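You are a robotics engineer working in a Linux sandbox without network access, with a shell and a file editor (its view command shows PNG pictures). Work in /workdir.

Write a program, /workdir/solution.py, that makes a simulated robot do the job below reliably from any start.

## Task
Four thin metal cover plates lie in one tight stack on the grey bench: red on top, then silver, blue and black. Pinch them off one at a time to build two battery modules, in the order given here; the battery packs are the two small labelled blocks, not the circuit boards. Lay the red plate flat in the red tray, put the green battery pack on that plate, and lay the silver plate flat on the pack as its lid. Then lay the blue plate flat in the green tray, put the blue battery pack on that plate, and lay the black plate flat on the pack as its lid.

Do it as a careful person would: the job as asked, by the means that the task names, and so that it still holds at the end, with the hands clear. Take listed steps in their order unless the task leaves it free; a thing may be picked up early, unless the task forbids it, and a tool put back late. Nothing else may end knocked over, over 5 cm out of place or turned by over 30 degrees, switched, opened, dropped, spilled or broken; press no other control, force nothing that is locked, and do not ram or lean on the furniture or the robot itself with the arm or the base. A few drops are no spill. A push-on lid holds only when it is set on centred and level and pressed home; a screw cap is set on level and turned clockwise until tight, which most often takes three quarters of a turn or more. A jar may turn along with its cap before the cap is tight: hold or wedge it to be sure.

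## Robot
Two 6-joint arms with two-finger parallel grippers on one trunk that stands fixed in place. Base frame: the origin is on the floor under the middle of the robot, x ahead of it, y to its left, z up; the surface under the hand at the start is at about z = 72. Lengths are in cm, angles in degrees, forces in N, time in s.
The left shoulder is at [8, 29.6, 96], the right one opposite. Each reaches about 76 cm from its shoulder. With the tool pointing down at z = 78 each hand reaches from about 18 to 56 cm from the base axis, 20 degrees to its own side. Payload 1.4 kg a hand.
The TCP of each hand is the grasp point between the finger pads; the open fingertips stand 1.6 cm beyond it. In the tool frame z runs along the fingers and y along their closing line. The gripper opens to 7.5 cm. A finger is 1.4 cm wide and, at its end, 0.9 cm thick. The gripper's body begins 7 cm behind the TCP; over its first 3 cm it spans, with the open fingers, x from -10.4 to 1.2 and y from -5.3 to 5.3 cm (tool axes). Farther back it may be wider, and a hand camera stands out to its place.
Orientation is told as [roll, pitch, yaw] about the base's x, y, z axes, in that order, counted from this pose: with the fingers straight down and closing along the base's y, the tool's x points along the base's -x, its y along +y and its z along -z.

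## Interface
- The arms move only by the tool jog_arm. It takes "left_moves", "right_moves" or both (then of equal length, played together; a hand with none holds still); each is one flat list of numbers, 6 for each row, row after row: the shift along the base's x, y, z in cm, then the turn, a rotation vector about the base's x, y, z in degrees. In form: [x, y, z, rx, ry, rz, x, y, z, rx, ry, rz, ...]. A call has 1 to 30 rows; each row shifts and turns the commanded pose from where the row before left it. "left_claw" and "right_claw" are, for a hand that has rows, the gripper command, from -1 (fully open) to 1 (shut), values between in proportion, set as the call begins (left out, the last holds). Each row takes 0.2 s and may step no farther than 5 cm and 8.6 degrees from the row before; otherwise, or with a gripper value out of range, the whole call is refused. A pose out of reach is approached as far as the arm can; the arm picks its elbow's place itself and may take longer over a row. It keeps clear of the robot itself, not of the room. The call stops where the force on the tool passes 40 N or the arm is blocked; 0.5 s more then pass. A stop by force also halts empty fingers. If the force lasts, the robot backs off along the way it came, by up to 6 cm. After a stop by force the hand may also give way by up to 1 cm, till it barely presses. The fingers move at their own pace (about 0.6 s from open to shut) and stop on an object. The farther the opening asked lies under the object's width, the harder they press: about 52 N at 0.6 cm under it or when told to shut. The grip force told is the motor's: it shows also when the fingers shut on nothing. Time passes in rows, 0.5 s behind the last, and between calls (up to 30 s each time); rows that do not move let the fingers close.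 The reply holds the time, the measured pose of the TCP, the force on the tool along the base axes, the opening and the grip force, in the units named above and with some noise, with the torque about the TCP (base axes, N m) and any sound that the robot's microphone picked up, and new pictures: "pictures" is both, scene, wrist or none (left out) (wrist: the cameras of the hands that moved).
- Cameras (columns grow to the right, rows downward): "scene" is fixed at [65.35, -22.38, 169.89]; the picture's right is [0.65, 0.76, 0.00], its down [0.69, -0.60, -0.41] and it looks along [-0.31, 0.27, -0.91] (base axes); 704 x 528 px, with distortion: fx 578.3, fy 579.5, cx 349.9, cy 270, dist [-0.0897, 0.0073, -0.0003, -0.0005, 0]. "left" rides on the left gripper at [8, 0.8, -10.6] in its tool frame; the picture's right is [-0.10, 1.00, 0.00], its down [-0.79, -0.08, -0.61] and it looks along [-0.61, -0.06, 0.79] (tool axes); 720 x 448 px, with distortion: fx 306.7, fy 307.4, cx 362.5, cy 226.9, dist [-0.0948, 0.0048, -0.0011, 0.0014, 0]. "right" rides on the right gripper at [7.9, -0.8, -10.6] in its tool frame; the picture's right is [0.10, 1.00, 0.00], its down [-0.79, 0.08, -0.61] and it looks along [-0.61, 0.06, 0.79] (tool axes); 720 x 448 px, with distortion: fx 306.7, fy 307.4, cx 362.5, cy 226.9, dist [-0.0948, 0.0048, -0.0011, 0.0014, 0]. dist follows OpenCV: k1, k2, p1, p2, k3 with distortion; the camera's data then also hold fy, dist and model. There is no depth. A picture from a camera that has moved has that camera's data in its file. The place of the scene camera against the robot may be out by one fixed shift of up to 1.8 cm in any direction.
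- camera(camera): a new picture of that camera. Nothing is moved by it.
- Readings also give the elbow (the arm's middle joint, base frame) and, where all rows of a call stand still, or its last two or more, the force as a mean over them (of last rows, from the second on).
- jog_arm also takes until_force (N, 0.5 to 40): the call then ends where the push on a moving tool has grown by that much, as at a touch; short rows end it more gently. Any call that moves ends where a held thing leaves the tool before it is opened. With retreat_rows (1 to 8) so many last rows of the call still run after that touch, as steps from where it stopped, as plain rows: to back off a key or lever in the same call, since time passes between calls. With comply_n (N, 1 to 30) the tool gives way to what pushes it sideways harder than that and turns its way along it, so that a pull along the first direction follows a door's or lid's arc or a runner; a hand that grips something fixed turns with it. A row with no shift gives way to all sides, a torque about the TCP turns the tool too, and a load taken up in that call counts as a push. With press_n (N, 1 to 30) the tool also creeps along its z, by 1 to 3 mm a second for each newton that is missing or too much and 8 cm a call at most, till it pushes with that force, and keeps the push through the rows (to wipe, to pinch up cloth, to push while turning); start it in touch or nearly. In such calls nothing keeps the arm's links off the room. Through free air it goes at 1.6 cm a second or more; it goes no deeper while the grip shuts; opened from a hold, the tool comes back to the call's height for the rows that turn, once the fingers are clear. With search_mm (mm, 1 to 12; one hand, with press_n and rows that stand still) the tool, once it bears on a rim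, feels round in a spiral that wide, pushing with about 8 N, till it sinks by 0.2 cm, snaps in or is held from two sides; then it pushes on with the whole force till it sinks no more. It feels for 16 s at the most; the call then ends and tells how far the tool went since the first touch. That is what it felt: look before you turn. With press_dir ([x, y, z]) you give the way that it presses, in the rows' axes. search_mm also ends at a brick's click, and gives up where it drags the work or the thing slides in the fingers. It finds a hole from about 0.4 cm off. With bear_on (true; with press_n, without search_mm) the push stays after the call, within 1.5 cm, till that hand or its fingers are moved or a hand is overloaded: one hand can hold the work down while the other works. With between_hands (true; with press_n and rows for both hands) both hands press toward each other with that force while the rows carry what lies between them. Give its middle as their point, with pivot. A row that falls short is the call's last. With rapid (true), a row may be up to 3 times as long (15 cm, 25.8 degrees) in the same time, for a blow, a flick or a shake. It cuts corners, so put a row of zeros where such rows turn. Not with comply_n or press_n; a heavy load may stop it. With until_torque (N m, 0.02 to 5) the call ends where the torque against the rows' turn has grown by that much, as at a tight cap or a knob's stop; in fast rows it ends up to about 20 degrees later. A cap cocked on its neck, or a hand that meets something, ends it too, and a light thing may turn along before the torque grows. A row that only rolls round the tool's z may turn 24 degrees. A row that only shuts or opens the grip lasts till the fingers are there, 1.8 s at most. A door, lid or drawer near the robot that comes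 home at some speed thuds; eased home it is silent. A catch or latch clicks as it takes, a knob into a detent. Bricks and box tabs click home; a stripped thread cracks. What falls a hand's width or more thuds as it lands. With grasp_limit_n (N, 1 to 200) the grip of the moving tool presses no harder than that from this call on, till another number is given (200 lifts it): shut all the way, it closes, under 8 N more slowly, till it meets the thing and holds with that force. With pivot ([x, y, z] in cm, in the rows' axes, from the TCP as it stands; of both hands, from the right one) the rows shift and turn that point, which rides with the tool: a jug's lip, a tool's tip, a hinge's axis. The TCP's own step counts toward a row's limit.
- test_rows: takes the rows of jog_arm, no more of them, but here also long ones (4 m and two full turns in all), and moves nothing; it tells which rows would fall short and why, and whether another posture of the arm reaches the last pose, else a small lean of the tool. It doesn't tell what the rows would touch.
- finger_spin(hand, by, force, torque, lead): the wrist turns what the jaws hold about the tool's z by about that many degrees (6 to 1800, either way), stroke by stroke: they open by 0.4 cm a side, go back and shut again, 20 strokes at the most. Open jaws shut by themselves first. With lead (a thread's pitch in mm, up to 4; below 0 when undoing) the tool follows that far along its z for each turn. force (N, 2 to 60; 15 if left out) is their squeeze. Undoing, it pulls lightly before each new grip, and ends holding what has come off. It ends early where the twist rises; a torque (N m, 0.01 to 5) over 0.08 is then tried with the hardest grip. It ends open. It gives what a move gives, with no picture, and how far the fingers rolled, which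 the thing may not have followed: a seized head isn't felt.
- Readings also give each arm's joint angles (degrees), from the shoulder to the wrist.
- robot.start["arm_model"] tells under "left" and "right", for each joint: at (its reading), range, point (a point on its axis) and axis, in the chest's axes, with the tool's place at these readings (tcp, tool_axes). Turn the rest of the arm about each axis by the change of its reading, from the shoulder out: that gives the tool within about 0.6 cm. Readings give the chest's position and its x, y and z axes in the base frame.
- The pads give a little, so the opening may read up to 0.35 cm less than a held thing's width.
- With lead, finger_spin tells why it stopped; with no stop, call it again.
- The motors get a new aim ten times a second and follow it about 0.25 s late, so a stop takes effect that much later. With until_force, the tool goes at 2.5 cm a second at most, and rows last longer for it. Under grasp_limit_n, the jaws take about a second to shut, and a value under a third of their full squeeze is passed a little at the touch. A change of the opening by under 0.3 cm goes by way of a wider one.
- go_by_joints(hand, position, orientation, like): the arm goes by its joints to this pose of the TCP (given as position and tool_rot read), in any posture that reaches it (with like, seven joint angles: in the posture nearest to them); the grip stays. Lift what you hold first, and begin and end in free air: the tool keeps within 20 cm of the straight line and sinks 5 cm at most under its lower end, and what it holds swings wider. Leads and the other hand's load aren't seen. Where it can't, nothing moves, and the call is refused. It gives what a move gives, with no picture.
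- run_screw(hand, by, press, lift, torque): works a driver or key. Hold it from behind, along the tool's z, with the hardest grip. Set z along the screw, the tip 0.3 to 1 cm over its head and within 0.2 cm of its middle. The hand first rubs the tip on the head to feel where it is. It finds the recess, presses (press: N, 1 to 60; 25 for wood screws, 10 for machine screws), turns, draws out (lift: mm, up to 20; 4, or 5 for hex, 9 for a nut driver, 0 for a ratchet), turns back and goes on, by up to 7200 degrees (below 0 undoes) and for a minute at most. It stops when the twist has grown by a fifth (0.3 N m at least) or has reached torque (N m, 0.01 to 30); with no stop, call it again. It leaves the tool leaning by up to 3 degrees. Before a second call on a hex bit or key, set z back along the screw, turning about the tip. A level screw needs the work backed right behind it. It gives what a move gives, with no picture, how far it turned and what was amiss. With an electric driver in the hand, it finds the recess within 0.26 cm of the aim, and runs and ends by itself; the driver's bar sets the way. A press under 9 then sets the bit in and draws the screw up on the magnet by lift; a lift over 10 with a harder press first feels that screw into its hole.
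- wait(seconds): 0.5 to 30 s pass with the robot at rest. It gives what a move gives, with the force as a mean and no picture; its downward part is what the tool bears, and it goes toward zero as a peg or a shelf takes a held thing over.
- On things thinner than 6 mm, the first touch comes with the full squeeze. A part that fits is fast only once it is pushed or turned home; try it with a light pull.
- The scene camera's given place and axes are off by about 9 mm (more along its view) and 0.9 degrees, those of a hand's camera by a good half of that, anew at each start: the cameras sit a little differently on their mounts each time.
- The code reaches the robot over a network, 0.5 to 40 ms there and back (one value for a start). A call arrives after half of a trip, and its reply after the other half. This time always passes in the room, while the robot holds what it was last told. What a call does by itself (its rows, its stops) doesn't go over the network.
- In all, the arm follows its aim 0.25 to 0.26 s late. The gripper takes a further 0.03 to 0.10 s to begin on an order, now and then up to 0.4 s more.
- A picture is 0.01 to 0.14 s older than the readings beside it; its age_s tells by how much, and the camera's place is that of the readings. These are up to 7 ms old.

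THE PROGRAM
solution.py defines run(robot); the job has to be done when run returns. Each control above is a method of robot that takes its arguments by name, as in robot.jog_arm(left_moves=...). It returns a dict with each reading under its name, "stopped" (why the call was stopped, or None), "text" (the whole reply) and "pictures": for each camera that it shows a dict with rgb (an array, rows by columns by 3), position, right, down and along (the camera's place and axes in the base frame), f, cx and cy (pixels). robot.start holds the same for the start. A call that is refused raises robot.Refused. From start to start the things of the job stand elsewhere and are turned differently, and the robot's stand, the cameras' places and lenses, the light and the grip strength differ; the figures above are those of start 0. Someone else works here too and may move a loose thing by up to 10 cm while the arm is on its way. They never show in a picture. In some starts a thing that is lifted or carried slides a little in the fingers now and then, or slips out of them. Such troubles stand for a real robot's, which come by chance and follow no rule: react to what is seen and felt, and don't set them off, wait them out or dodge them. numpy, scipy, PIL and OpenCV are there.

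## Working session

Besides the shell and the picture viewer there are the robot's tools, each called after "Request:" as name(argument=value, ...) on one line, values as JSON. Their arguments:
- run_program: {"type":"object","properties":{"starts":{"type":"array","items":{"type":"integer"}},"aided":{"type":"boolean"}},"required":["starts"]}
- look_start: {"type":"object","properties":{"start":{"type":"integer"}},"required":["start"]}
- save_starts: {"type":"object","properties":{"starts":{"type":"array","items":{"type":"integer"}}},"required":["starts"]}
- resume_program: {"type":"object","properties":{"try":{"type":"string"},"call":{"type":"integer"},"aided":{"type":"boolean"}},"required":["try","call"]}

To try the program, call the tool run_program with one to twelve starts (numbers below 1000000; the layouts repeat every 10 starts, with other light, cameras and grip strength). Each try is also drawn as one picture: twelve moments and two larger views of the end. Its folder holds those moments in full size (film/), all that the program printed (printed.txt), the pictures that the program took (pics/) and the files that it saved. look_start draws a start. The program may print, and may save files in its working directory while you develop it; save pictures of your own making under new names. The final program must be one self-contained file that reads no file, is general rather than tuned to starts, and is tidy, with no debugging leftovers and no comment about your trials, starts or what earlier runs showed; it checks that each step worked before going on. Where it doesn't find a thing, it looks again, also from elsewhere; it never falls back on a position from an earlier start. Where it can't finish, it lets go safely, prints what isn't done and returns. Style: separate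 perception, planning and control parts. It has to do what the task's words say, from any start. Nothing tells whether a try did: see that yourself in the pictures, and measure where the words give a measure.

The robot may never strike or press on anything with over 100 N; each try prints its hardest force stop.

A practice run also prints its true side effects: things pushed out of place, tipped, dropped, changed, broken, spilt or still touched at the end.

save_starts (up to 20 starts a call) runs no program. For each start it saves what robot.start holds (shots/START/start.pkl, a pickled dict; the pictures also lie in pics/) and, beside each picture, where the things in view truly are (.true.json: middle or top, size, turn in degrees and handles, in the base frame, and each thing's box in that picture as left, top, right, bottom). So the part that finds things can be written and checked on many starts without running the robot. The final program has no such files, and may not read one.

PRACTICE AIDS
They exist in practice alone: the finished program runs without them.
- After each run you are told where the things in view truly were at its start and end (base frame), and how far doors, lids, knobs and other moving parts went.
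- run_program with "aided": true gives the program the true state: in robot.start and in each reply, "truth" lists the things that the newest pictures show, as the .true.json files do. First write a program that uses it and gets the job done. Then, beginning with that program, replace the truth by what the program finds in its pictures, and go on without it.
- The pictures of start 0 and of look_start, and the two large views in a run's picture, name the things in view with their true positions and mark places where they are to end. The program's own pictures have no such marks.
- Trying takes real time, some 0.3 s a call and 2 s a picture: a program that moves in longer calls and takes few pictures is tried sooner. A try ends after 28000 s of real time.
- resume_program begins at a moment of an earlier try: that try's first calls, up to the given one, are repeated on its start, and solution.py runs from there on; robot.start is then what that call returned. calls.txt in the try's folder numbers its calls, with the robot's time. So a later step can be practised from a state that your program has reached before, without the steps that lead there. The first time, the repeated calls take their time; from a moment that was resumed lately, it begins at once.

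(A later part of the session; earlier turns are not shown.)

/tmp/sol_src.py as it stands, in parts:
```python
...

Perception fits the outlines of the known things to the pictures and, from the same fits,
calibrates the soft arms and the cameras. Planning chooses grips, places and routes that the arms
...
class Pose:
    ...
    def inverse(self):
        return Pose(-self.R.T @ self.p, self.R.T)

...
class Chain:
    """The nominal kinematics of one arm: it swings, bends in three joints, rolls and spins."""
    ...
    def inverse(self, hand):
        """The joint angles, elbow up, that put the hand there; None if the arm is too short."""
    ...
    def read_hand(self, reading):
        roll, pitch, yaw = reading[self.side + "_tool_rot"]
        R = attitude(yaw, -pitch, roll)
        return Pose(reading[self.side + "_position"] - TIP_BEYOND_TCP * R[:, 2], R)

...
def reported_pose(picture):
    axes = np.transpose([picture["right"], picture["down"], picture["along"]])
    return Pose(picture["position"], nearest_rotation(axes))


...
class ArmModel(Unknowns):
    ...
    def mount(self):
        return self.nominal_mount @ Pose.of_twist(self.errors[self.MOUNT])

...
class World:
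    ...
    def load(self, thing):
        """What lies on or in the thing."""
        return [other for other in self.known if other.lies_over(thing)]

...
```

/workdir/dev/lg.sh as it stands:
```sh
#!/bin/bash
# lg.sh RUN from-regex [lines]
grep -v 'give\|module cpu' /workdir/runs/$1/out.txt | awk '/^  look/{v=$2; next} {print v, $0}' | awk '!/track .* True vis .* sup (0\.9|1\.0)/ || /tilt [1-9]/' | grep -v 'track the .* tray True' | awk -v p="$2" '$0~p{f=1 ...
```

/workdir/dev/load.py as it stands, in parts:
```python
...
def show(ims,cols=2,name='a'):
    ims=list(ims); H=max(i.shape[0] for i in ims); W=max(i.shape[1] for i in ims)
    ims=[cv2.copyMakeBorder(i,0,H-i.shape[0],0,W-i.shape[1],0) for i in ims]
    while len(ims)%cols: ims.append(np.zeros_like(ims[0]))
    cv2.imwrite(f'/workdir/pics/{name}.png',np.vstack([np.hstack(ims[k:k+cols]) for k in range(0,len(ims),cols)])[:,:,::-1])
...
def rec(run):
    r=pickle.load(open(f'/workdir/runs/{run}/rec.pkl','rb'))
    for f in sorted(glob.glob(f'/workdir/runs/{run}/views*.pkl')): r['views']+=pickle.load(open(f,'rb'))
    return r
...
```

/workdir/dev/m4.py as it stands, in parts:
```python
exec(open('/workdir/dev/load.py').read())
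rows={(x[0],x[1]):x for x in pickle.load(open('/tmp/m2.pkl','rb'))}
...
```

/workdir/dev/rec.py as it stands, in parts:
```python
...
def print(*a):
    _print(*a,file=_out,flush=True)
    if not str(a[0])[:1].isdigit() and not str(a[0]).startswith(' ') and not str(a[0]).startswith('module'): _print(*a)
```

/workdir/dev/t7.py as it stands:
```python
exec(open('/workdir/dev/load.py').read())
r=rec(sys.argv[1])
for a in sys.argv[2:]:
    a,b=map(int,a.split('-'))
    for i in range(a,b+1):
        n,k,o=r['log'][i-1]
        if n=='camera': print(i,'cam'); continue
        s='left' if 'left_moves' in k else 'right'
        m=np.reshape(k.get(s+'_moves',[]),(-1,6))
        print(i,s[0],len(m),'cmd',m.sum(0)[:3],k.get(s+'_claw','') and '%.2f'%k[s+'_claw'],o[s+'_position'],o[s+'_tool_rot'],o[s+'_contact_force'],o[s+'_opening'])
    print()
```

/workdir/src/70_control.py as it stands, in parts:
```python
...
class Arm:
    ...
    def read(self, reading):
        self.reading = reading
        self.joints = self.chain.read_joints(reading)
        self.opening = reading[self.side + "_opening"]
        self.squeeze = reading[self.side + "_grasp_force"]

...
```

```bash
cd /workdir && dev/lg.sh 027_start200 'seek' 40; paste <(head -56 runs/026_start200/calls.txt) <(head -56 runs/027_start200/calls.txt); python3 dev/t7.py 027_start200 27-56
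```

```text
v0     seek the red tray  True cpu 0.3 merit 1.00 vis 1.00 at [45.12  5.16 72.  ] err [-1.01  0.51  0.05] yaw -0 tilt 0/0
v0     seek the green tray  True cpu 0.3 merit 1.00 vis 1.00 at [ 40.97 -12.42  72.  ] err [-0.98  0.69  0.05] yaw -0 tilt 0/0
v0     seek the green pack  True cpu 2.2 merit 1.00 vis 1.00 at [42.19 23.08 72.  ] err [-0.84  0.66 -0.  ] yaw 0 tilt 0/0
v0     seek the blue pack  True cpu 2.3 merit 0.99 vis 1.00 at [55.22 26.08 72.  ] err [-0.77  0.64 -0.  ] yaw -1 tilt 0/0
v0     seek the red plate  True cpu 3.7 merit 1.05 vis 1.00 at [ 42.94 -26.24  72.6 ] err [-1.08  0.78 -0.  ] yaw -0 tilt 0/0
v10  TAKE the red plate n27 t63 right shallow risk 0.6 strain 0.0 [  0.    0.    0.1   0.    0.  180. ]
v13   felt -0.26 deeper 0.00 [ 0.    0.   -0.26 -0.03 -0.   -0.  ]
v13   pinch True n49 t96 [-0.09 -0.06 -0.04  0.08  0.11  0.03] 4.9 18.6
v15   let go n60 t112 [ 0.01 -0.01 -0.14 -0.    0.18 -0.07]
v16   RESULT the red plate [  0.01  -0.01  -0.01   0.08  -0.1  179.74]
v17  TAKE the green pack n69 t130 left deep risk 0.0 strain 0.0 [0.  0.  0.6 0.  0.  0. ]
v20   clasp True n83 t148 [-0.06 -0.04  0.09 -0.03  0.25  0.06] 3.73 40.5
v21   let go n91 t163 [ 0.12 -0.05  0.51  0.06 -0.32  0.02]
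v22   RESULT the green pack [ -0.18   0.02   0.    -0.03   0.01 179.32]
v23  TAKE the silver plate n100 t181 right shallow risk 0.6 strain 0.0 [  0.    0.    0.1   0.    0.  180. ]
v26   felt -0.32 deeper 0.00 [ 0.    0.   -0.32 -0.12  0.    0.  ]
v26   pinch True n121 t213 [-0.01  0.07  0.    0.27  0.01 -0.05] 4.9 19.8
v28   let go n131 t228 [ 0.08  0.05 -0.16  0.15 -0.01 -0.02]
v29   RESULT the silver plate [  0.15   0.1    0.    -0.07  -0.01 179.78]
v29  TAKE the blue plate n136 t234 right shallow risk 0.6 strain 0.0 [0.  0.  0.1 0.  0.  0. ]
v32   felt -0.38 deeper 0.00 [ 0.   -0.   -0.38  0.37  0.   -0.  ]
v32   pinch True n159 t274 [ 0.06 -0.07  0.02  0.01 -0.01  0.06] 4.89 18.9
v34   let go n168 t287 [ 0.08  0.02 -0.11  0.06 -0.04 -0.13]
v35     track the blue plate True vis 1.00 sup 0.82 sur 1 err [-0.73  0.02  0.  ] yaw 1 tilt 0/0
v35   RESULT the blue plate [ 0.21 -0.02 -0.    0.02 -0.05  0.38]
v36  TAKE the blue pack n177 t307 left deep risk 1.4 strain 0.0 [  0.36   0.     0.76   0.   -24.     0.  ]
v38   clasp True n184 t319 [ 0.12 -0.02  0.29  0.05  0.14 -0.  ] 3.7 40.3
v38    STOP 187 stopped in row 12 (left hand): the held thing left the tool; the commanded pose is now the measured one
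v38 the left arm stopped: stopped in row 12 (left hand): the held thing left the tool; the commanded pose is now the measured one
v38   let go n187 t326 [  12.61  -10.56    4.93  -32.77   -4.53 -157.21]
v38  FIND the blue pack n188 [42.27 61.27 -9.6   9.4 ]
v39     seek the blue pack  False cpu 11.9 merit 0.61 vis 0.72 at [ 41.09 -11.49  72.6 ] 
v40     seek the blue pack  False cpu 5.7  
v41     seek the blue pack  False cpu 9.7 merit 0.43 vis 0.49 at [52.11  9.55 73.95] 
v42     seek the blue pack  False cpu 14.7 merit 0.52 vis 0.82 at [43.29 -6.47 74.51] 
v43     seek the blue pack  False cpu 11.5 merit 0.65 vis 0.77 at [ 43.36 -10.74  72.6 ] 
v44     seek the blue pack  False cpu 7.3  
v45     seek the blue pack  False cpu 12.2 merit 0.33 vis 0.94 at [49.75  9.72 74.52] 
v46     seek the blue pack  False cpu 13.0 merit 0.54 vis 0.67 at [43.06 -8.07 74.18] 
v47     seek the blue pack  True cpu 3.3 merit 0.98 vis 0.93 at [54.87 14.36 72.  ] err [-0.92  0.36 -0.  ] yaw 0 tilt 0/0
1 0.8 s go_by_joints	1 0.8 s go_by_joints
2 4.7 s jog_arm	2 4.8 s jog_arm
3 5.5 s go_by_joints	3 5.5 s go_by_joints
4 9.4 s jog_arm	4 9.5 s jog_arm
5 9.4 s camera	5 9.5 s camera
6 25.6 s jog_arm	6 24.8 s jog_arm
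7 26.3 s jog_arm	7 25.6 s jog_arm
8 26.3 s camera	8 25.6 s camera
9 29.5 s jog_arm	9 28.7 s jog_arm
10 29.5 s camera	10 28.7 s camera
11 35.6 s jog_arm	11 34.8 s jog_arm
12 35.6 s camera	12 34.8 s camera
13 37.9 s jog_arm	13 37.1 s jog_arm
14 37.9 s camera	14 37.2 s camera
15 39.9 s jog_arm	15 39.5 s jog_arm
16 39.9 s camera	16 39.5 s camera
17 44.6 s jog_arm	17 44.2 s jog_arm
18 50.9 s jog_arm	18 50.6 s jog_arm
19 51.0 s camera	19 50.6 s camera
20 54.1 s jog_arm	20 53.7 s jog_arm
21 54.1 s camera	21 53.7 s camera
22 57.0 s jog_arm	22 56.7 s jog_arm
23 57.1 s camera	23 56.7 s camera
24 60.0 s jog_arm	24 59.8 s jog_arm
25 60.0 s camera	25 59.8 s camera
26 62.9 s jog_arm	26 62.9 s jog_arm
27 62.9 s camera	27 62.9 s camera
28 69.0 s jog_arm	28 70.0 s jog_arm
29 70.0 s jog_arm	29 70.7 s jog_arm
30 70.0 s camera	30 70.7 s camera
31 72.1 s jog_arm	31 72.8 s jog_arm
32 72.1 s camera	32 72.8 s camera
33 73.2 s jog_arm	33 74.0 s jog_arm
34 75.5 s jog_arm	34 76.4 s jog_arm
35 76.5 s jog_arm	35 77.3 s jog_arm
36 77.4 s jog_arm	36 78.2 s jog_arm
37 78.5 s jog_arm	37 79.3 s jog_arm
38 80.0 s jog_arm	38 80.9 s jog_arm
39 80.8 s jog_arm	39 81.6 s jog_arm
40 83.1 s jog_arm	40 84.0 s jog_arm
41 84.1 s jog_arm	41 84.9 s jog_arm
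42 85.2 s jog_arm	42 85.8 s jog_arm
43 86.7 s jog_arm	43 87.0 s jog_arm
44 87.7 s jog_arm	44 88.5 s jog_arm
45 87.7 s camera	45 89.4 s jog_arm
46 90.3 s jog_arm	46 89.5 s camera
47 92.8 s jog_arm	47 92.1 s jog_arm
48 95.4 s jog_arm	48 94.6 s jog_arm
49 97.9 s jog_arm	49 95.8 s jog_arm
50 100.5 s jog_arm	50 96.9 s jog_arm
51 103.0 s jog_arm	51 99.0 s jog_arm
52 104.1 s jog_arm	52 99.0 s camera
53 105.1 s jog_arm	53 103.7 s jog_arm
54 110.1 s jog_arm	54 103.7 s camera
55 112.7 s jog_arm	55 106.7 s jog_arm
56 119.2 s jog_arm	56 108.2 s jog_arm
27 cam
28 r 8 cmd [  0.26 -10.3   -3.21]  [43.8, -27.07, 79.41] [-2.0, 0.6, -91.1] [3.4, 0.4, -0.3] 7.51
29 r 1 cmd [0. 0. 0.] -0.65 [43.8, -27.08, 79.41] [-2.0, 0.6, -91.1] [3.3, 0.3, -1.1] 6.21
30 cam
31 r 7 cmd [-0.31  0.25 -3.46]  [43.91, -26.93, 76.85] [-2.1, 0.6, -90.9] [-1.6, -0.7, 2.7] 6.21
32 cam
33 r 1 cmd [0. 0. 0.] -0.17 [43.71, -26.96, 76.62] [-2.2, 0.6, -91.1] [-2.4, -0.5, 1.0] 4.41
34 r 9 cmd [ 0.82  0.15 -2.31]  [44.79, -26.73, 74.62] [1.0, 0.5, -91.0] [0.1, -0.5, 1.8] 4.41
35 r 2 cmd [-0.33  0.01 -0.54]  [44.63, -26.74, 74.31] [0.5, 0.5, -91.0] [-1.3, -0.6, 3.9] 4.41
36 r 2 cmd [-0.34  0.01 -0.54]  [44.63, -26.74, 74.27] [0.2, 0.5, -91.0] [-1.8, -1.0, 5.4] 4.41
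37 r 3 cmd [ 1.27 -0.04  2.11]  [44.74, -26.71, 74.47] [0.7, 0.6, -90.9] [0.8, -0.9, -2.8] 4.41
38 r 5 cmd [-0.19 -0.01  0.88]  [44.54, -26.75, 75.32] [0.2, 0.5, -91.0] [1.5, -0.9, -1.4] 4.41
39 r 1 cmd [0. 0. 0.] -0.17 [44.54, -26.75, 75.32] [0.2, 0.5, -91.0] [1.4, -0.2, -2.3] 4.41
40 r 9 cmd [-1.81  0.04 -1.97]  [43.54, -26.76, 74.49] [-4.0, 0.4, -91.0] [-0.3, -0.7, 3.4] 4.41
41 r 2 cmd [-0.35  0.01 -0.54]  [43.49, -26.78, 74.34] [-4.0, 0.5, -91.1] [-4.6, -0.8, 4.9] 4.41
42 r 2 cmd [-0.35  0.01 -0.54]  [43.49, -26.77, 74.32] [-4.1, 0.5, -91.1] [-3.6, -1.0, 7.1] 4.43
43 r 3 cmd [ 1.38 -0.04  2.21]  [43.61, -26.8, 74.59] [-3.6, 0.5, -91.1] [2.5, -0.9, -1.1] 4.38
44 r 5 cmd [-0.03 -0.02  0.87]  [43.35, -26.8, 75.38] [-4.3, 0.5, -91.2] [0.6, -0.3, -2.7] 4.38
45 r 1 cmd [0. 0. 0.] -0.65 [43.36, -26.81, 75.38] [-4.3, 0.5, -91.2] [0.4, -0.3, -1.7] 6.19
46 cam
47 r 10 cmd [ 0.14 -0.12 -2.05]  [43.91, -26.8, 74.1] [-2.1, 0.5, -91.1] [-1.2, 0.4, 0.4] 6.19
48 r 10 cmd [ 0.06 -0.04  0.03]  [44.16, -26.8, 74.2] [-1.5, 0.4, -91.0] [-1.0, -1.0, 1.7] 6.19
49 r 1 cmd [0. 0. 0.] -0.25 [44.03, -26.8, 74.13] [-1.7, 0.4, -91.1] [-0.8, -0.1, 1.0] 4.9
50 r 3 cmd [ 0.66 -0.02  1.12]  [44.24, -26.86, 74.44] [-1.2, 0.4, -91.1] [1.5, -0.7, -2.9] 4.9
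51 r 8 cmd [-0.3   0.16  3.4 ]  [43.81, -26.83, 77.67] [-1.8, 0.5, -91.1] [0.6, 0.0, -2.4] 4.9
52 cam
53 r 20 cmd [ 0.98 29.35 -0.05]  [45.11, 2.16, 77.76] [-2.4, 0.6, -68.1] [3.6, 1.9, -2.2] 4.9
54 cam
55 r 11 cmd [-1.23  1.96 -3.99]  [44.31, 4.6, 75.17] [-1.7, 0.7, -68.0] [0.0, -0.4, 1.6] 4.9
56 r 5 cmd [ 0.36  0.29 -0.52]  [44.45, 4.7, 74.46] [-1.7, 0.7, -68.0] [-5.5, -4.5, 1.4] 4.9
```

```bash
cd /workdir && ls runs/026_start200/pics/*.png | xargs -n1 basename | tr '\n' ' '; cat runs/026_start200/pics/026_right.json; echo; ls runs/026_start200/film; awk '{printf "%s:%s%s ", $1, $2, ($4=="camera"?"C":"")}' runs/026_start200/calls.txt | cut -c1-3500
```

```text
000_left.png 000_right.png 000_scene.png 006_scene.png 010_left.png 012_left.png 015_left.png 017_left.png 019_left.png 024_right.png 026_right.png 029_right.png 031_right.png 034_right.png 038_right.png 040_right.png 056_right.png 075_right.png 077_right.png 091_right.png 106_right.png 108_right.png 121_right.png 136_right.png 138_right.png 151_right.png 175_right.png 177_right.png 190_right.png 200_scene.png 203_right.png 205_right.png 215_right.png 217_right.png 221_right.png 223_right.png 237_right.png 243_right.png 246_right.png 249_right.png 252_right.png 272_right.png 284_right.png 286_right.png 299_right.png 305_right.png 307_right.png 311_right.png 314_right.png 316_right.png 320_right.png 322_right.png 340_right.png 367_right.png 369_right.png 387_right.png 415_right.png 417_right.png 434_right.png 446_right.png 448_right.png 460_right.png 489_right.png 491_right.png 508_right.png 530_scene.png 533_right.png 535_right.png 543_right.png 545_right.png 548_right.png 550_right.png 563_right.png {"position": [37.74, -21.38, 90.99], "right": [-0.8668, 0.4987, -0.0113], "down": [0.2339, 0.4263, 0.8738], "along":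 [0.4406, 0.7548, -0.4861], "f": 306.7, "cx": 362.5, "cy": 226.9, "fy": 307.4, "dist": [-0.0948, 0.0048, -0.0011, 0.0014, 0], "model": "radial", "age_s": 0.025}
00_0s.png
01_51s.png
02_87s.png
03_126s.png
04_178s.png
05_245s.png
06_334s.png
07_473s.png
08_666s.png
09_792s.png
10_935s.png
11_1069s.png
1:0.8 2:4.7 3:5.5 4:9.4 5:9.4C 6:25.6 7:26.3 8:26.3C 9:29.5 10:29.5C 11:35.6 12:35.6C 13:37.9 14:37.9C 15:39.9 16:39.9C 17:44.6 18:50.9 19:51.0C 20:54.1 21:54.1C 22:57.0 23:57.1C 24:60.0 25:60.0C 26:62.9 27:62.9C 28:69.0 29:70.0 30:70.0C 31:72.1 32:72.1C 33:73.2 34:75.5 35:76.5 36:77.4 37:78.5 38:80.0 39:80.8 40:83.1 41:84.1 42:85.2 43:86.7 44:87.7 45:87.7C 46:90.3 47:92.8 48:95.4 49:97.9 50:100.5 51:103.0 52:104.1 53:105.1 54:110.1 55:112.7 56:119.2 57:122.0 58:123.2 59:123.2C 60:125.3 61:125.3C 62:126.4 63:128.6 64:129.5 65:130.6 66:132.2 67:132.9 68:135.2 69:136.2 70:137.3 71:138.8 72:139.7 73:139.8C 74:142.5 75:145.2 76:147.8 77:148.9 78:150.1 79:155.9 80:158.4 81:165.0 82:167.7 83:168.5 84:168.5C 85:170.5 86:170.6C 87:171.7 88:174.1 89:175.0 90:176.2 91:177.7 92:178.4 93:180.8 94:181.7 95:182.8 96:184.4 97:185.3 98:185.3C 99:188.0 100:190.5 101:193.0 102:195.6 103:198.2 104:199.3 105:200.3 106:205.5 107:208.0 108:209.3 109:210.6 110:210.6C 111:212.7 112:212.7C 113:213.8 114:216.1 115:217.0 116:218.2 117:219.7 118:220.4 119:223.0 120:223.9 121:225.0 122:226.6 123:227.5 124:227.5C 125:230.2 126:232.7 127:235.3 128:237.8 129:240.4 130:242.9 131:245.4 132:248.0 133:250.5 134:253.1 135:255.6 136:258.1 137:259.3 138:260.2 139:265.3 140:267.9 141:274.4 142:277.2 143:278.4 144:278.4C 145:280.5 146:280.5C 147:281.7 148:283.8 149:284.8 150:285.9 151:287.4 152:288.2 153:290.5 154:291.5 155:292.6 156:294.1 157:295.1 158:295.1C 159:297.8 160:300.4 161:302.9 162:304.1 163:305.0 164:306.7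 165:309.3 166:315.2 167:315.3C 168:321.5 169:322.6 170:322.7C 171:324.9 172:324.9C 173:327.4 174:328.3 175:329.2 176:333.6 177:334.7 178:337.2 179:339.6 180:340.8 181:340.8C 182:344.3 183:344.3C 184:357.6 185:358.9 186:358.9C 187:365.7 188:365.8C 189:366.9 190:369.2 191:370.1 192:371.3 193:372.8 194:373.6 195:376.1 196:377.1 197:378.0 198:379.3 199:380.8 200:381.8 201:381.8C 202:387.8 203:389.0 204:391.1 205:395.3 206:396.0 207:396.0C 208:399.8 209:399.9C 210:413.3 211:414.0 212:414.0C 213:421.2 214:421.2C 215:427.0 216:429.2 217:430.1 218:431.0 219:432.1 220:433.7 221:434.4 222:436.8 223:437.7 224:438.8 225:440.4 226:441.1 227:443.6 228:444.6 229:445.5 230:446.7 231:448.3 232:449.2 233:449.2C 234:451.9 235:454.5 236:457.0 237:458.2 238:459.1 239:464.4 240:466.7 241:473.3 242:476.1 243:477.3 244:477.3C 245:484.3 246:484.3C 247:490.1 248:492.5 249:493.4 250:494.6 251:496.1 252:496.8 253:499.4 254:500.3 255:501.4 256:503.0 257:503.9 258:503.9C 259:509.7 260:510.8 261:512.9 262:517.1 263:517.9 264:517.9C 265:521.0 266:521.1C 267:534.5 268:535.4 269:535.4C 270:546.2 271:547.1 272:547.2C 273:551.0 274:551.0C 275:566.6 276:567.6 277:567.6C 278:569.8 279:569.9C 280:571.2 281:573.5 282:574.4 283:575.4 284:576.5 285:578.0 286:578.8 287:581.4 288:582.3 289:583.4 290:585.0 291:585.7 292:588.1 293:589.0 294:590.4 295:591.9 296:593.3 297:593.3C 298:596.3 299:598.9 300:601.4 301:604.0 302:606.6 303:609.1 304:611.7 305:614.2 306:616.8 307:619.3 308:621.8 309:624.4 310:626.9 311:629.5 312:632.0 313:634.6 314:637.1 315:638.2 316:639.2 317:646.7 318:649.2 319:655.8 320:658.6 321:659.8 322:659.8C 323:662.1 324:662.1C 325:663.8 326:666.0 327:666.9 328:668.0 329:669.6 330:670.3 331:672.7 332:673.6 333:674.8 334:676.3 335:677.0 336:679.6 337:680.5 338:681.7 339:683.2 340:684.1 341:684.1C 342:687.1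 343:689.7 344:692.2 345:694.7 346:697.3 347:699.8 348:702.4 349:705.0 350:707.6 351:710.1 352:712.6 353:715.2 354:717.8 355:720.3 356:722.8 357:725.4 358:727.9 359:730.5 360:733.0 361:735.6
```

```bash
cd /workdir && python3 - <<'E'
exec(open('dev/load.py').read())
r=rec('027_start200'); st=r['start']
ch=Chain(st,'right'); mount=ch.read_hand(st).inverse@reported_pose(st['pictures']['right'])
for run,n in (('026_start200',40),('027_start200',12)):
  print(run)
  for f in sorted(glob.glob(f'runs/{run}/pics/*_right.json'))[6:n]:
    h=reported_pose(json.load(open(f)))@mount.inverse
    print(f[-14:-11],h.p,Rotation.from_matrix(h.R).as_euler('ZYX',degrees=True))
ims=[cv2.imread(f'runs/026_start200/pics/{n:03d}_right.png')[:,:,::-1] for n in (56,91,121,151,190,340)]
show([cv2.resize(i[60:300,200:520],None,fx=1.5,fy=1.5) for i in ims],3)
E
```

```text
026_start200
038 [ 44.02 -27.22  77.94] [-90.89   0.38  -1.96]
040 [ 44.12 -27.12  75.34] [-90.99   0.4   -1.64]
056 [ 43.59 -27.    74.01] [-91.29   0.33  -3.97]
075 [ 43.67 -27.21  78.02] [89.03 -0.11  2.12]
077 [ 43.58 -27.32  75.25] [88.88 -0.06  2.21]
091 [ 44.39 -27.17  73.81] [89.28 -0.41 -0.64]
106 [ 43.63 -27.97  77.99] [-90.88  -0.02  -2.47]
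108 [ 43.78 -27.92  75.22] [-90.98  -0.02  -2.43]
121 [ 43.3  -27.92  73.87] [-91.23   0.1   -4.1 ]
136 [ 43.99 -26.28  77.98] [-90.74  -0.1   -1.96]
138 [ 44.01 -26.42  75.31] [-91.08  -0.05  -1.87]
151 [ 43.22 -26.44  73.87] [-91.02  -0.11  -4.25]
175 [ 43.51 -26.14  77.77] [88.92 -0.21  2.01]
177 [ 43.34 -26.34  75.08] [88.74 -0.14  2.11]
190 [ 43.98 -26.22  73.5 ] [89.18 -0.36 -0.15]
203 [ 44.96 -28.62  78.16] [-1.22  0.99  0.4 ]
205 [ 45.04 -28.9   75.43] [-1.4   1.1   0.39]
215 [ 50.   -31.18  85.3 ] [-2.95  1.41  0.53]
217 [ 49.96 -31.12  81.25] [-2.65  1.36  0.59]
221 [ 46.03 -30.98  77.94] [-90.45   0.34  -1.82]
223 [ 46.32 -31.42  75.41] [-90.58   0.35  -1.78]
237 [ 45.17 -31.05  73.48] [-90.32   0.67  -4.63]
243 [ 49.86 -37.55  85.06] [-11.29   1.74   0.24]
246 [ 49.81 -31.17  80.88] [-2.57  2.05  0.43]
249 [ 45.73 -31.24  77.77] [89.43 -0.73  1.93]
252 [ 45.9  -31.44  75.33] [90.13 -0.81  1.55]
272 [ 44.78 -31.3   73.43] [89.79 -0.56  4.77]
284 [ 46.18 -31.91  77.77] [-90.04   0.77  -1.86]
286 [ 46.36 -32.25  75.24] [-90.99   0.81  -2.07]
299 [ 45.31 -31.98  73.51] [-90.93   0.77  -4.51]
305 [ 49.97 -37.54  85.29] [-11.14   1.77   0.28]
307 [ 50.06 -31.14  81.02] [-2.76  1.8   0.51]
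311 [ 45.89 -30.5   77.77] [88.46 -0.68  2.17]
314 [ 50.05 -37.12  85.25] [-10.45   1.76   0.39]
027_start200
038 [ 43.9  -27.1   77.81] [-91.14   0.56  -2.14]
040 [ 44.06 -26.96  75.27] [-90.94   0.49  -2.19]
057 [ 43.41 -26.84  73.8 ] [-91.22   0.47  -4.39]
065 [ 43.9  -26.86  76.08] [-91.08   0.38  -1.94]
067 [45.19  2.16 76.18] [-68.18   0.58  -2.49]
080 [44.65  4.68 76.66] [-68.03   0.9   -1.12]
```

View /workdir/pics/a.png

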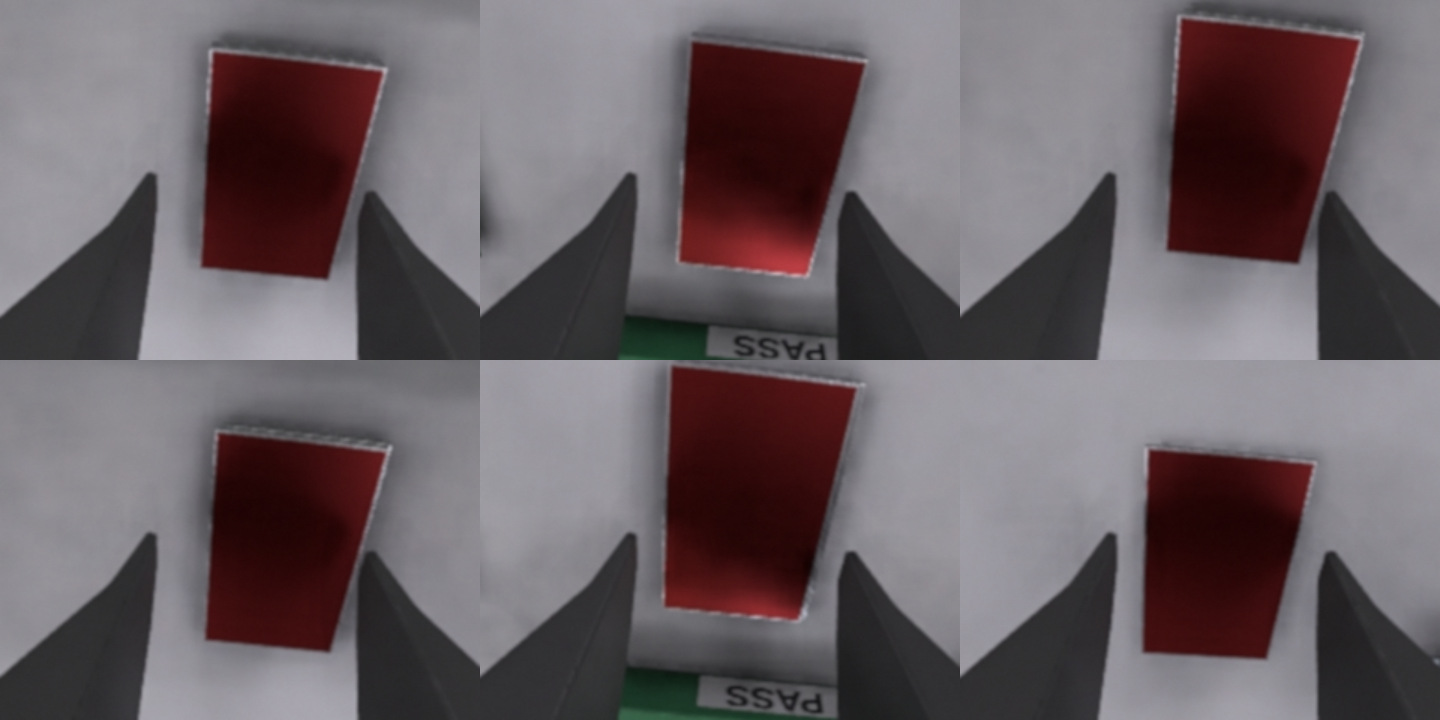

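```bash
cd /workdir && cat > dev/peek.py <<'E'
def run(robot):
    s = robot.start
    print({k: s[k] for k in s if k.startswith("right") or k in ("time_s", "stopped")})
    o = robot.wait(seconds=1.0)
    print({k: o[k] for k in o if k.startswith("right") or k in ("time_s", "stopped")})
E
cp dev/peek.py solution.py
```

```text
(no output)
```

Request:
resume_program(try="026_start200", call=52)

```text
start 200: the program ran to its end; ended at 106 s after 1 calls; force stops 0; side effects: plate is still touched; plate is still touched; picture: runs/028_start200/film.png
truly, at the start (base frame, cm): aluminium plate middle [44.0, -27.0, 72.7], turned -90.0 degrees; red rework tray middle [46.4, 4.5, 73.2], turned 173.0 degrees; battery pack middle [43.0, 22.5, 73.1], turned -158.0 degrees; aluminium plate middle [44.0, -27.0, 72.5], turned -90.0 degrees; aluminium plate middle [44.0, -27.0, 72.3], turned -90.0 degrees; green pass tray middle [42.0, -13.0, 73.2], turned 0.0 degrees; battery pack middle [56.1, 25.4, 73.1], turned -132.0 degrees; aluminium plate middle [44.0, -27.0, 72.1], turned -90.0 degrees; circuit board middle [58.0, -27.0, 72.9], turned -86.0 degrees
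truly, at the end (base frame, cm): aluminium plate middle [44.0, -27.0, 72.7], turned -90.0 degrees; red rework tray middle [46.4, 4.5, 73.2], turned 173.0 degrees; battery pack middle [43.0, 22.5, 73.1], turned -158.0 degrees; aluminium plate middle [44.0, -27.0, 72.5], turned -90.0 degrees; aluminium plate middle [44.0, -27.0, 72.3], turned -90.0 degrees; green pass tray middle [42.0, -13.0, 73.2], turned 0.0 degrees; battery pack middle [56.1, 25.4, 73.1], turned -132.0 degrees; aluminium plate middle [44.0, -27.0, 72.1], turned -90.0 degrees; circuit board middle [58.0, -27.0, 72.9], turned -86.0 degrees; hex key middle [65.5, -31.0, 72.2], turned -85.0 degrees; test button middle [59.2, -44.0, 77.2], slid to -0.0 (shut 0.0, open 0.4); flash button middle [59.2, -49.0, 77.2], slid to -0.0 (shut 0.0, open 0.4); engrave button middle [65.0, 45.0, 78.7], slid to -0.0 (shut 0.0, open 0.4); main switch middle [65.0, 55.0, 79.1], turned to 0.0 degrees (shut 0.0, open 90.0); inspect button middle [65.0, 37.0, 78.7], slid to -0.0 (shut 0.0, open 0.4); sprung pin bed middle [73.0, -52.0, 76.8], slid to -0.0 (shut 0.0, open 0.1)
truly, parts that move: engrave button slides from 0 (shut) to 4 (open) mm: -0 at the start, -0 to -0 on the way, -0 at the end; main switch turns from 0 (shut) to 90 (open) degrees: 0 at the start, 0 to 0 on the way, 0 at the end; inspect button slides from 0 (shut) to 4 (open) mm: -0 at the start, -0 to -0 on the way, -0 at the end; flash button slides from 0 (shut) to 4 (open) mm: -0 at the start, -0 to -0 on the way, -0 at the end; test button slides from 0 (shut) to 4 (open) mm: -0 at the start, -0 to -0 on the way, -0 at the end; tester lid clamp turns from 0 (shut) to 90 (open) degrees: 90 at the start, 90 to 90 on the way, 90 at the end; kitchen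 scale tare button slides from 0 (shut) to 2 (open) mm: -0 at the start, -0 to -0 on the way, -0 at the end; reset button slides from 0 (shut) to 4 (open) mm: -0 at the start, -0 to -0 on the way, -0 at the end
{'stopped': None, 'time_s': 104.0, 'right_position': [44.1, -27.01, 74.01], 'right_tool_rot': [-1.7, 0.1, -91.1], 'right_contact_force': [1.9, -0.1, 0.6], 'right_mean force': [2.6, -0.37, -0.06], 'right_wrist_torque': [0.03, 0.08, 0.0], 'right_opening': 4.92, 'right_grasp_force': 19.6, 'right_joint angles': [-2.2, 43.6, 0.0, 102.7, 35.4, 89.9, 89.0], 'right_elbow': [26.27, -30.77, 115.06], "right joints allow a turn about the tool's z of": [20.0, -210.0]}
{'stopped': None, 'time_s': 105.6, 'right_position': [44.1, -27.01, 74.0], 'right_tool_rot': [-1.7, 0.1, -91.1], 'right_contact_force': [2.4, -0.8, 0.7], 'right_mean force': [2.47, -0.41, 0.21], 'right_wrist_torque': [-0.01, 0.06, 0.01], 'right_opening': 4.92, 'right_grasp_force': 20.0, 'right_joint angles': [-2.2, 43.6, 0.0, 102.7, 35.4, 89.9, 89.0], 'right_elbow': [26.27, -30.77, 115.06]}
```

Request:
resume_program(try="026_start200", call=51)

```text
start 200: the program ran to its end; ended at 104 s after 1 calls; force stops 0; side effects: none; picture: runs/029_start200/film.png
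truly, at the start (base frame, cm): aluminium plate middle [44.0, -27.0, 72.7], turned -90.0 degrees; red rework tray middle [46.4, 4.5, 73.2], turned 173.0 degrees; battery pack middle [43.0, 22.5, 73.1], turned -158.0 degrees; aluminium plate middle [44.0, -27.0, 72.5], turned -90.0 degrees; aluminium plate middle [44.0, -27.0, 72.3], turned -90.0 degrees; green pass tray middle [42.0, -13.0, 73.2], turned 0.0 degrees; battery pack middle [56.1, 25.4, 73.1], turned -132.0 degrees; aluminium plate middle [44.0, -27.0, 72.1], turned -90.0 degrees; circuit board middle [58.0, -27.0, 72.9], turned -86.0 degrees
truly, at the end (base frame, cm): aluminium plate middle [44.0, -27.0, 72.7], turned -90.0 degrees; red rework tray middle [46.4, 4.5, 73.2], turned 173.0 degrees; battery pack middle [43.0, 22.5, 73.1], turned -158.0 degrees; aluminium plate middle [44.0, -27.0, 72.5], turned -90.0 degrees; aluminium plate middle [44.0, -27.0, 72.3], turned -90.0 degrees; green pass tray middle [42.0, -13.0, 73.2], turned 0.0 degrees; battery pack middle [56.1, 25.4, 73.1], turned -132.0 degrees; aluminium plate middle [44.0, -27.0, 72.1], turned -90.0 degrees; circuit board middle [58.0, -27.0, 72.9], turned -86.0 degrees; hex key middle [65.5, -31.0, 72.2], turned -85.0 degrees; test button middle [59.2, -44.0, 77.2], slid to -0.0 (shut 0.0, open 0.4); flash button middle [59.2, -49.0, 77.2], slid to -0.0 (shut 0.0, open 0.4); engrave button middle [65.0, 45.0, 78.7], slid to -0.0 (shut 0.0, open 0.4); main switch middle [65.0, 55.0, 79.1], turned to 0.0 degrees (shut 0.0, open 90.0); inspect button middle [65.0, 37.0, 78.7], slid to -0.0 (shut 0.0, open 0.4); sprung pin bed middle [73.0, -52.0, 76.8], slid to -0.0 (shut 0.0, open 0.1)
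truly, parts that move: engrave button slides from 0 (shut) to 4 (open) mm: -0 at the start, -0 to -0 on the way, -0 at the end; main switch turns from 0 (shut) to 90 (open) degrees: 0 at the start, 0 to 0 on the way, 0 at the end; inspect button slides from 0 (shut) to 4 (open) mm: -0 at the start, -0 to -0 on the way, -0 at the end; flash button slides from 0 (shut) to 4 (open) mm: -0 at the start, -0 to -0 on the way, -0 at the end; test button slides from 0 (shut) to 4 (open) mm: -0 at the start, -0 to -0 on the way, -0 at the end; tester lid clamp turns from 0 (shut) to 90 (open) degrees: 90 at the start, 90 to 90 on the way, 90 at the end; kitchen scale tare button slides from 0 (shut) to 2 (open) mm: -0 at the start, -0 to -0 on the way, -0 at the end; reset button slides from 0 (shut) to 4 (open) mm: -0 at the start, -0 to -0 on the way, -0 at the end
{'stopped': None, 'time_s': 102.9, 'right_position': [44.0, -27.01, 74.06], 'right_tool_rot': [-2.1, 0.1, -91.1], 'right_contact_force': [-0.1, -0.8, 1.3], 'right_wrist_torque': [-0.03, 0.02, 0.02], 'right_opening': 6.22, 'right_grasp_force': 0.0, 'right_joint angles': [-2.2, 43.7, 0.0, 102.6, 35.8, 89.9, 89.0], 'right_elbow': [26.04, -30.54, 115.08], "right joints allow a turn about the tool's z of": [20.0, -210.0]}
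{'stopped': None, 'time_s': 104.4, 'right_position': [44.0, -27.01, 74.06], 'right_tool_rot': [-2.1, 0.1, -91.1], 'right_contact_force': [-0.5, -0.2, 1.3], 'right_mean force': [-0.49, -0.22, 0.83], 'right_wrist_torque': [0.0, 0.0, -0.01], 'right_opening': 6.22, 'right_grasp_force': 0.0, 'right_joint angles': [-2.2, 43.7, 0.0, 102.6, 35.8, 89.9, 89.0], 'right_elbow': [26.04, -30.54, 115.08]}
```

```bash
cd /workdir && cat > solution.py <<'E'
import numpy as np
def run(robot):
    def say(t, o):
        print(t, o["right_position"], o["right_tool_rot"], o["right_contact_force"], o["right_opening"], o["right_grasp_force"], o["right_joint angles"])
    say("start", robot.start)
    say("close", robot.jog_arm(right_moves=[0]*6, right_claw=1-2*4.7/7.5))
    say("lift", robot.jog_arm(right_moves=[0,0,.5,0,0,0]*6))
    say("open", robot.jog_arm(right_moves=[0]*6, right_claw=-0.17))
E
awk '{printf "%s:%s%s ", $1, $2, ($4=="camera"?"C":"")}' runs/026_start200/calls.txt | cut -c3500-; python3 - <<'E'
exec(open('/workdir/dev/load.py').read())
r=rec('027_start200'); st=r['start']
ch=Chain(st,'right'); mount=ch.read_hand(st).inverse@reported_pose(st['pictures']['right'])
for f in sorted(glob.glob(f'/workdir/runs/026_start200/pics/*_right.json'))[40:]:
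    h=reported_pose(json.load(open(f)))@mount.inverse
    print(f[-14:-11],h.p,Rotation.from_matrix(h.R).as_euler('ZYX',degrees=True))
E
```

```text
6 362:736.6 363:745.4 364:748.0 365:749.3 366:750.3 367:750.3C 368:752.7 369:752.7C 370:754.0 371:756.2 372:757.1 373:758.2 374:759.8 375:760.5 376:762.9 377:763.8 378:765.0 379:766.5 380:767.2 381:769.8 382:770.7 383:771.9 384:773.4 385:774.3 386:774.4C 387:777.3 388:779.8 389:782.4 390:783.1 391:784.0 392:792.3 393:794.9 394:801.5 395:804.2 396:805.4 397:805.5C 398:809.6 399:809.7C 400:811.0 401:813.3 402:814.3 403:815.4 404:817.0 405:817.7 406:820.3 407:821.2 408:822.3 409:823.9 410:824.8 411:824.8C 412:827.8 413:830.3 414:832.9 415:835.4 416:838.0 417:840.5 418:843.1 419:845.6 420:848.2 421:850.8 422:853.3 423:855.9 424:858.4 425:861.0 426:863.5 427:866.1 428:868.6 429:871.2 430:873.7 431:876.2 432:877.6 433:887.3 434:889.9 435:896.5 436:899.2 437:900.1 438:900.1C 439:902.3 440:902.3C 441:903.7 442:905.9 443:906.8 444:907.9 445:909.5 446:910.2 447:912.5 448:913.5 449:914.6 450:916.2 451:917.4 452:920.0 453:920.9 454:922.0 455:923.6 456:924.5 457:924.5C 458:927.3 459:929.9 460:932.4 461:934.9 462:937.4 463:940.0 464:942.5 465:945.0 466:947.6 467:950.1 468:952.6 469:955.2 470:957.7 471:960.2 472:962.8 473:963.9 474:965.3 475:967.1 476:969.9 477:976.2 478:976.3C 479:981.1 480:982.2 481:982.2C 482:984.2 483:984.2C 484:986.2 485:987.1 486:991.2 487:992.4 488:994.9 489:997.5 490:999.0 491:999.0C 492:1001.7 493:1001.7C 494:1012.7 495:1013.6 496:1013.7C 497:1015.6 498:1015.6C 499:1016.8 500:1019.2 501:1020.1 502:1021.2 503:1022.8 504:1023.5 505:1026.0 506:1027.0 507:1028.1 508:1029.6 509:1031.0 510:1031.0C 511:1033.8 512:1036.3 513:1038.8 514:1041.4 515:1043.9 516:1046.5 517:1049.1 518:1051.6 519:1054.2 520:1056.7 521:1059.2 522:1060.3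 523:1062.0 524:1063.2 525:1065.7 526:1069.3 
316 [ 47.89 -39.62  80.96] [-14.4    1.93   0.31]
320 [ 44.19 -37.98  77.81] [-85.85   1.02  -1.74]
322 [ 44.37 -37.98  75.3 ] [-86.1    0.95  -1.49]
340 [ 44.49 -37.74  73.27] [-85.78   1.13  -0.01]
367 [ 43.82 -39.59  77.42] [94.37 -1.5   2.02]
369 [ 43.98 -39.71  74.84] [94.15 -1.4   1.79]
387 [ 43.06 -39.49  73.09] [93.94 -1.7   4.27]
415 [ 44.2  -38.98  77.53] [94.05 -1.    1.29]
417 [ 43.98 -39.04  74.73] [93.94 -1.03  1.64]
434 [ 43.23 -38.77  72.93] [94.26 -1.08  3.61]
446 [ 44.4  -38.87  77.47] [-86.02   0.83  -2.11]
448 [ 45.45 -39.    74.87] [-85.86   0.97  -1.75]
460 [ 44.34 -38.74  73.09] [-85.71   1.18  -4.42]
489 [ 44.82 -38.24  77.  ] [94.36 -1.47  2.15]
491 [ 44.86 -38.38  74.45] [94.22 -1.3   1.98]
508 [ 43.65 -38.38  72.69] [94.19 -1.5   4.45]
533 [ 44.94 -41.29  77.21] [-0.82  1.29  1.02]
535 [ 44.89 -41.4   74.6 ] [-1.04  1.32  0.89]
543 [ 48.03 -44.91  84.38] [-21.31   1.92   0.72]
545 [ 48.29 -44.69  80.48] [-21.25   1.67   0.54]
548 [ 44.64 -43.46  77.03] [-85.06   1.18  -1.81]
550 [ 44.89 -43.56  74.57] [-85.09   0.94  -1.33]
563 [ 44.11 -43.26  72.77] [-85.52   0.78  -3.47]
```

Request:
resume_program(try="026_start200", call=314)

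```text
start 200: the program ran to its end; ended at 638 s after 3 calls; force stops 0; side effects: plate is still touched; picture: runs/030_start200/film.png
truly, at the start (base frame, cm): aluminium plate middle [44.0, -27.0, 72.7], turned -90.0 degrees; red rework tray middle [46.4, 4.5, 73.2], turned 173.0 degrees; battery pack middle [43.0, 22.5, 73.1], turned -158.0 degrees; aluminium plate middle [44.0, -27.0, 72.5], turned -90.0 degrees; aluminium plate middle [44.0, -27.0, 72.3], turned -90.0 degrees; green pass tray middle [42.0, -13.0, 73.2], turned 0.0 degrees; battery pack middle [56.1, 25.4, 73.1], turned -132.0 degrees; aluminium plate middle [44.0, -27.0, 72.1], turned -90.0 degrees; circuit board middle [58.0, -27.0, 72.9], turned -86.0 degrees
truly, at the end (base frame, cm): aluminium plate middle [43.6, -38.5, 74.1], turned -85.0 degrees; red rework tray middle [46.4, 4.5, 73.2], turned 173.0 degrees; battery pack middle [43.0, 22.5, 73.1], turned -158.0 degrees; aluminium plate middle [44.2, -27.0, 72.5], turned -91.0 degrees; aluminium plate middle [44.0, -27.0, 72.3], turned -90.0 degrees; green pass tray middle [42.0, -13.0, 73.2], turned 0.0 degrees; battery pack middle [56.1, 25.4, 73.1], turned -132.0 degrees; test button middle [59.2, -44.0, 77.2], slid to -0.0 (shut 0.0, open 0.4); circuit board middle [58.0, -27.0, 72.9], turned -86.0 degrees; flash button middle [59.2, -49.0, 77.2], slid to -0.0 (shut 0.0, open 0.4); hex key middle [65.5, -31.0, 72.2], turned -85.0 degrees; sprung pin bed middle [73.0, -52.0, 76.8], slid to -0.0 (shut 0.0, open 0.1); tester lid middle [72.8, -52.0, 80.0], turned to -0.0 degrees (shut 0.0, open 100.0); tester lid clamp middle [67.1, -61.8, 81.7], turned to 90.0 degrees (shut 0.0, open 90.0);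 engrave button middle [65.0, 45.0, 78.7], slid to -0.0 (shut 0.0, open 0.4); main switch middle [65.0, 55.0, 79.1], turned to 0.0 degrees (shut 0.0, open 90.0)
truly, parts that move: test button slides from 0 (shut) to 4 (open) mm: -0 at the start, -0 to -0 on the way, -0 at the end; flash button slides from 0 (shut) to 4 (open) mm: -0 at the start, -0 to -0 on the way, -0 at the end; engrave button slides from 0 (shut) to 4 (open) mm: -0 at the start, -0 to -0 on the way, -0 at the end; main switch turns from 0 (shut) to 90 (open) degrees: 0 at the start, 0 to 0 on the way, 0 at the end; inspect button slides from 0 (shut) to 4 (open) mm: -0 at the start, -0 to -0 on the way, -0 at the end; sprung pin bed slides from 0 (shut) to 1 (open) mm: -0 at the start, -0 to -0 on the way, -0 at the end; tester lid turns from 0 (shut) to 100 (open) degrees: -0 at the start, -0 to -0 on the way, -0 at the end; tester lid clamp turns from 0 (shut) to 90 (open) degrees: 90 at the start, 90 to 90 on the way, 90 at the end
start [44.5, -38.12, 73.66] [-1.2, 1.3, -85.9] [4.5, -2.3, 2.0] 6.22 0.0 [-18.2, 48.7, 0.0, 94.1, 38.8, 89.2, 67.7]
close [44.32, -38.06, 73.63] [-1.6, 1.4, -85.9] [1.8, -1.3, 1.1] 4.92 19.3 [-18.1, 48.7, 0.0, 94.0, 39.3, 89.4, 67.7]
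lift [43.77, -37.84, 75.68] [-2.7, 1.8, -85.9] [1.6, -0.9, -2.2] 4.92 19.4 [-18.1, 45.9, 0.0, 94.0, 43.3, 89.4, 67.8]
open [43.75, -37.84, 75.69] [-2.8, 1.8, -85.9] [-0.8, 0.3, -1.7] 4.87 50.0 [-18.1, 45.9, 0.0, 94.0, 43.4, 89.4, 67.8]
```

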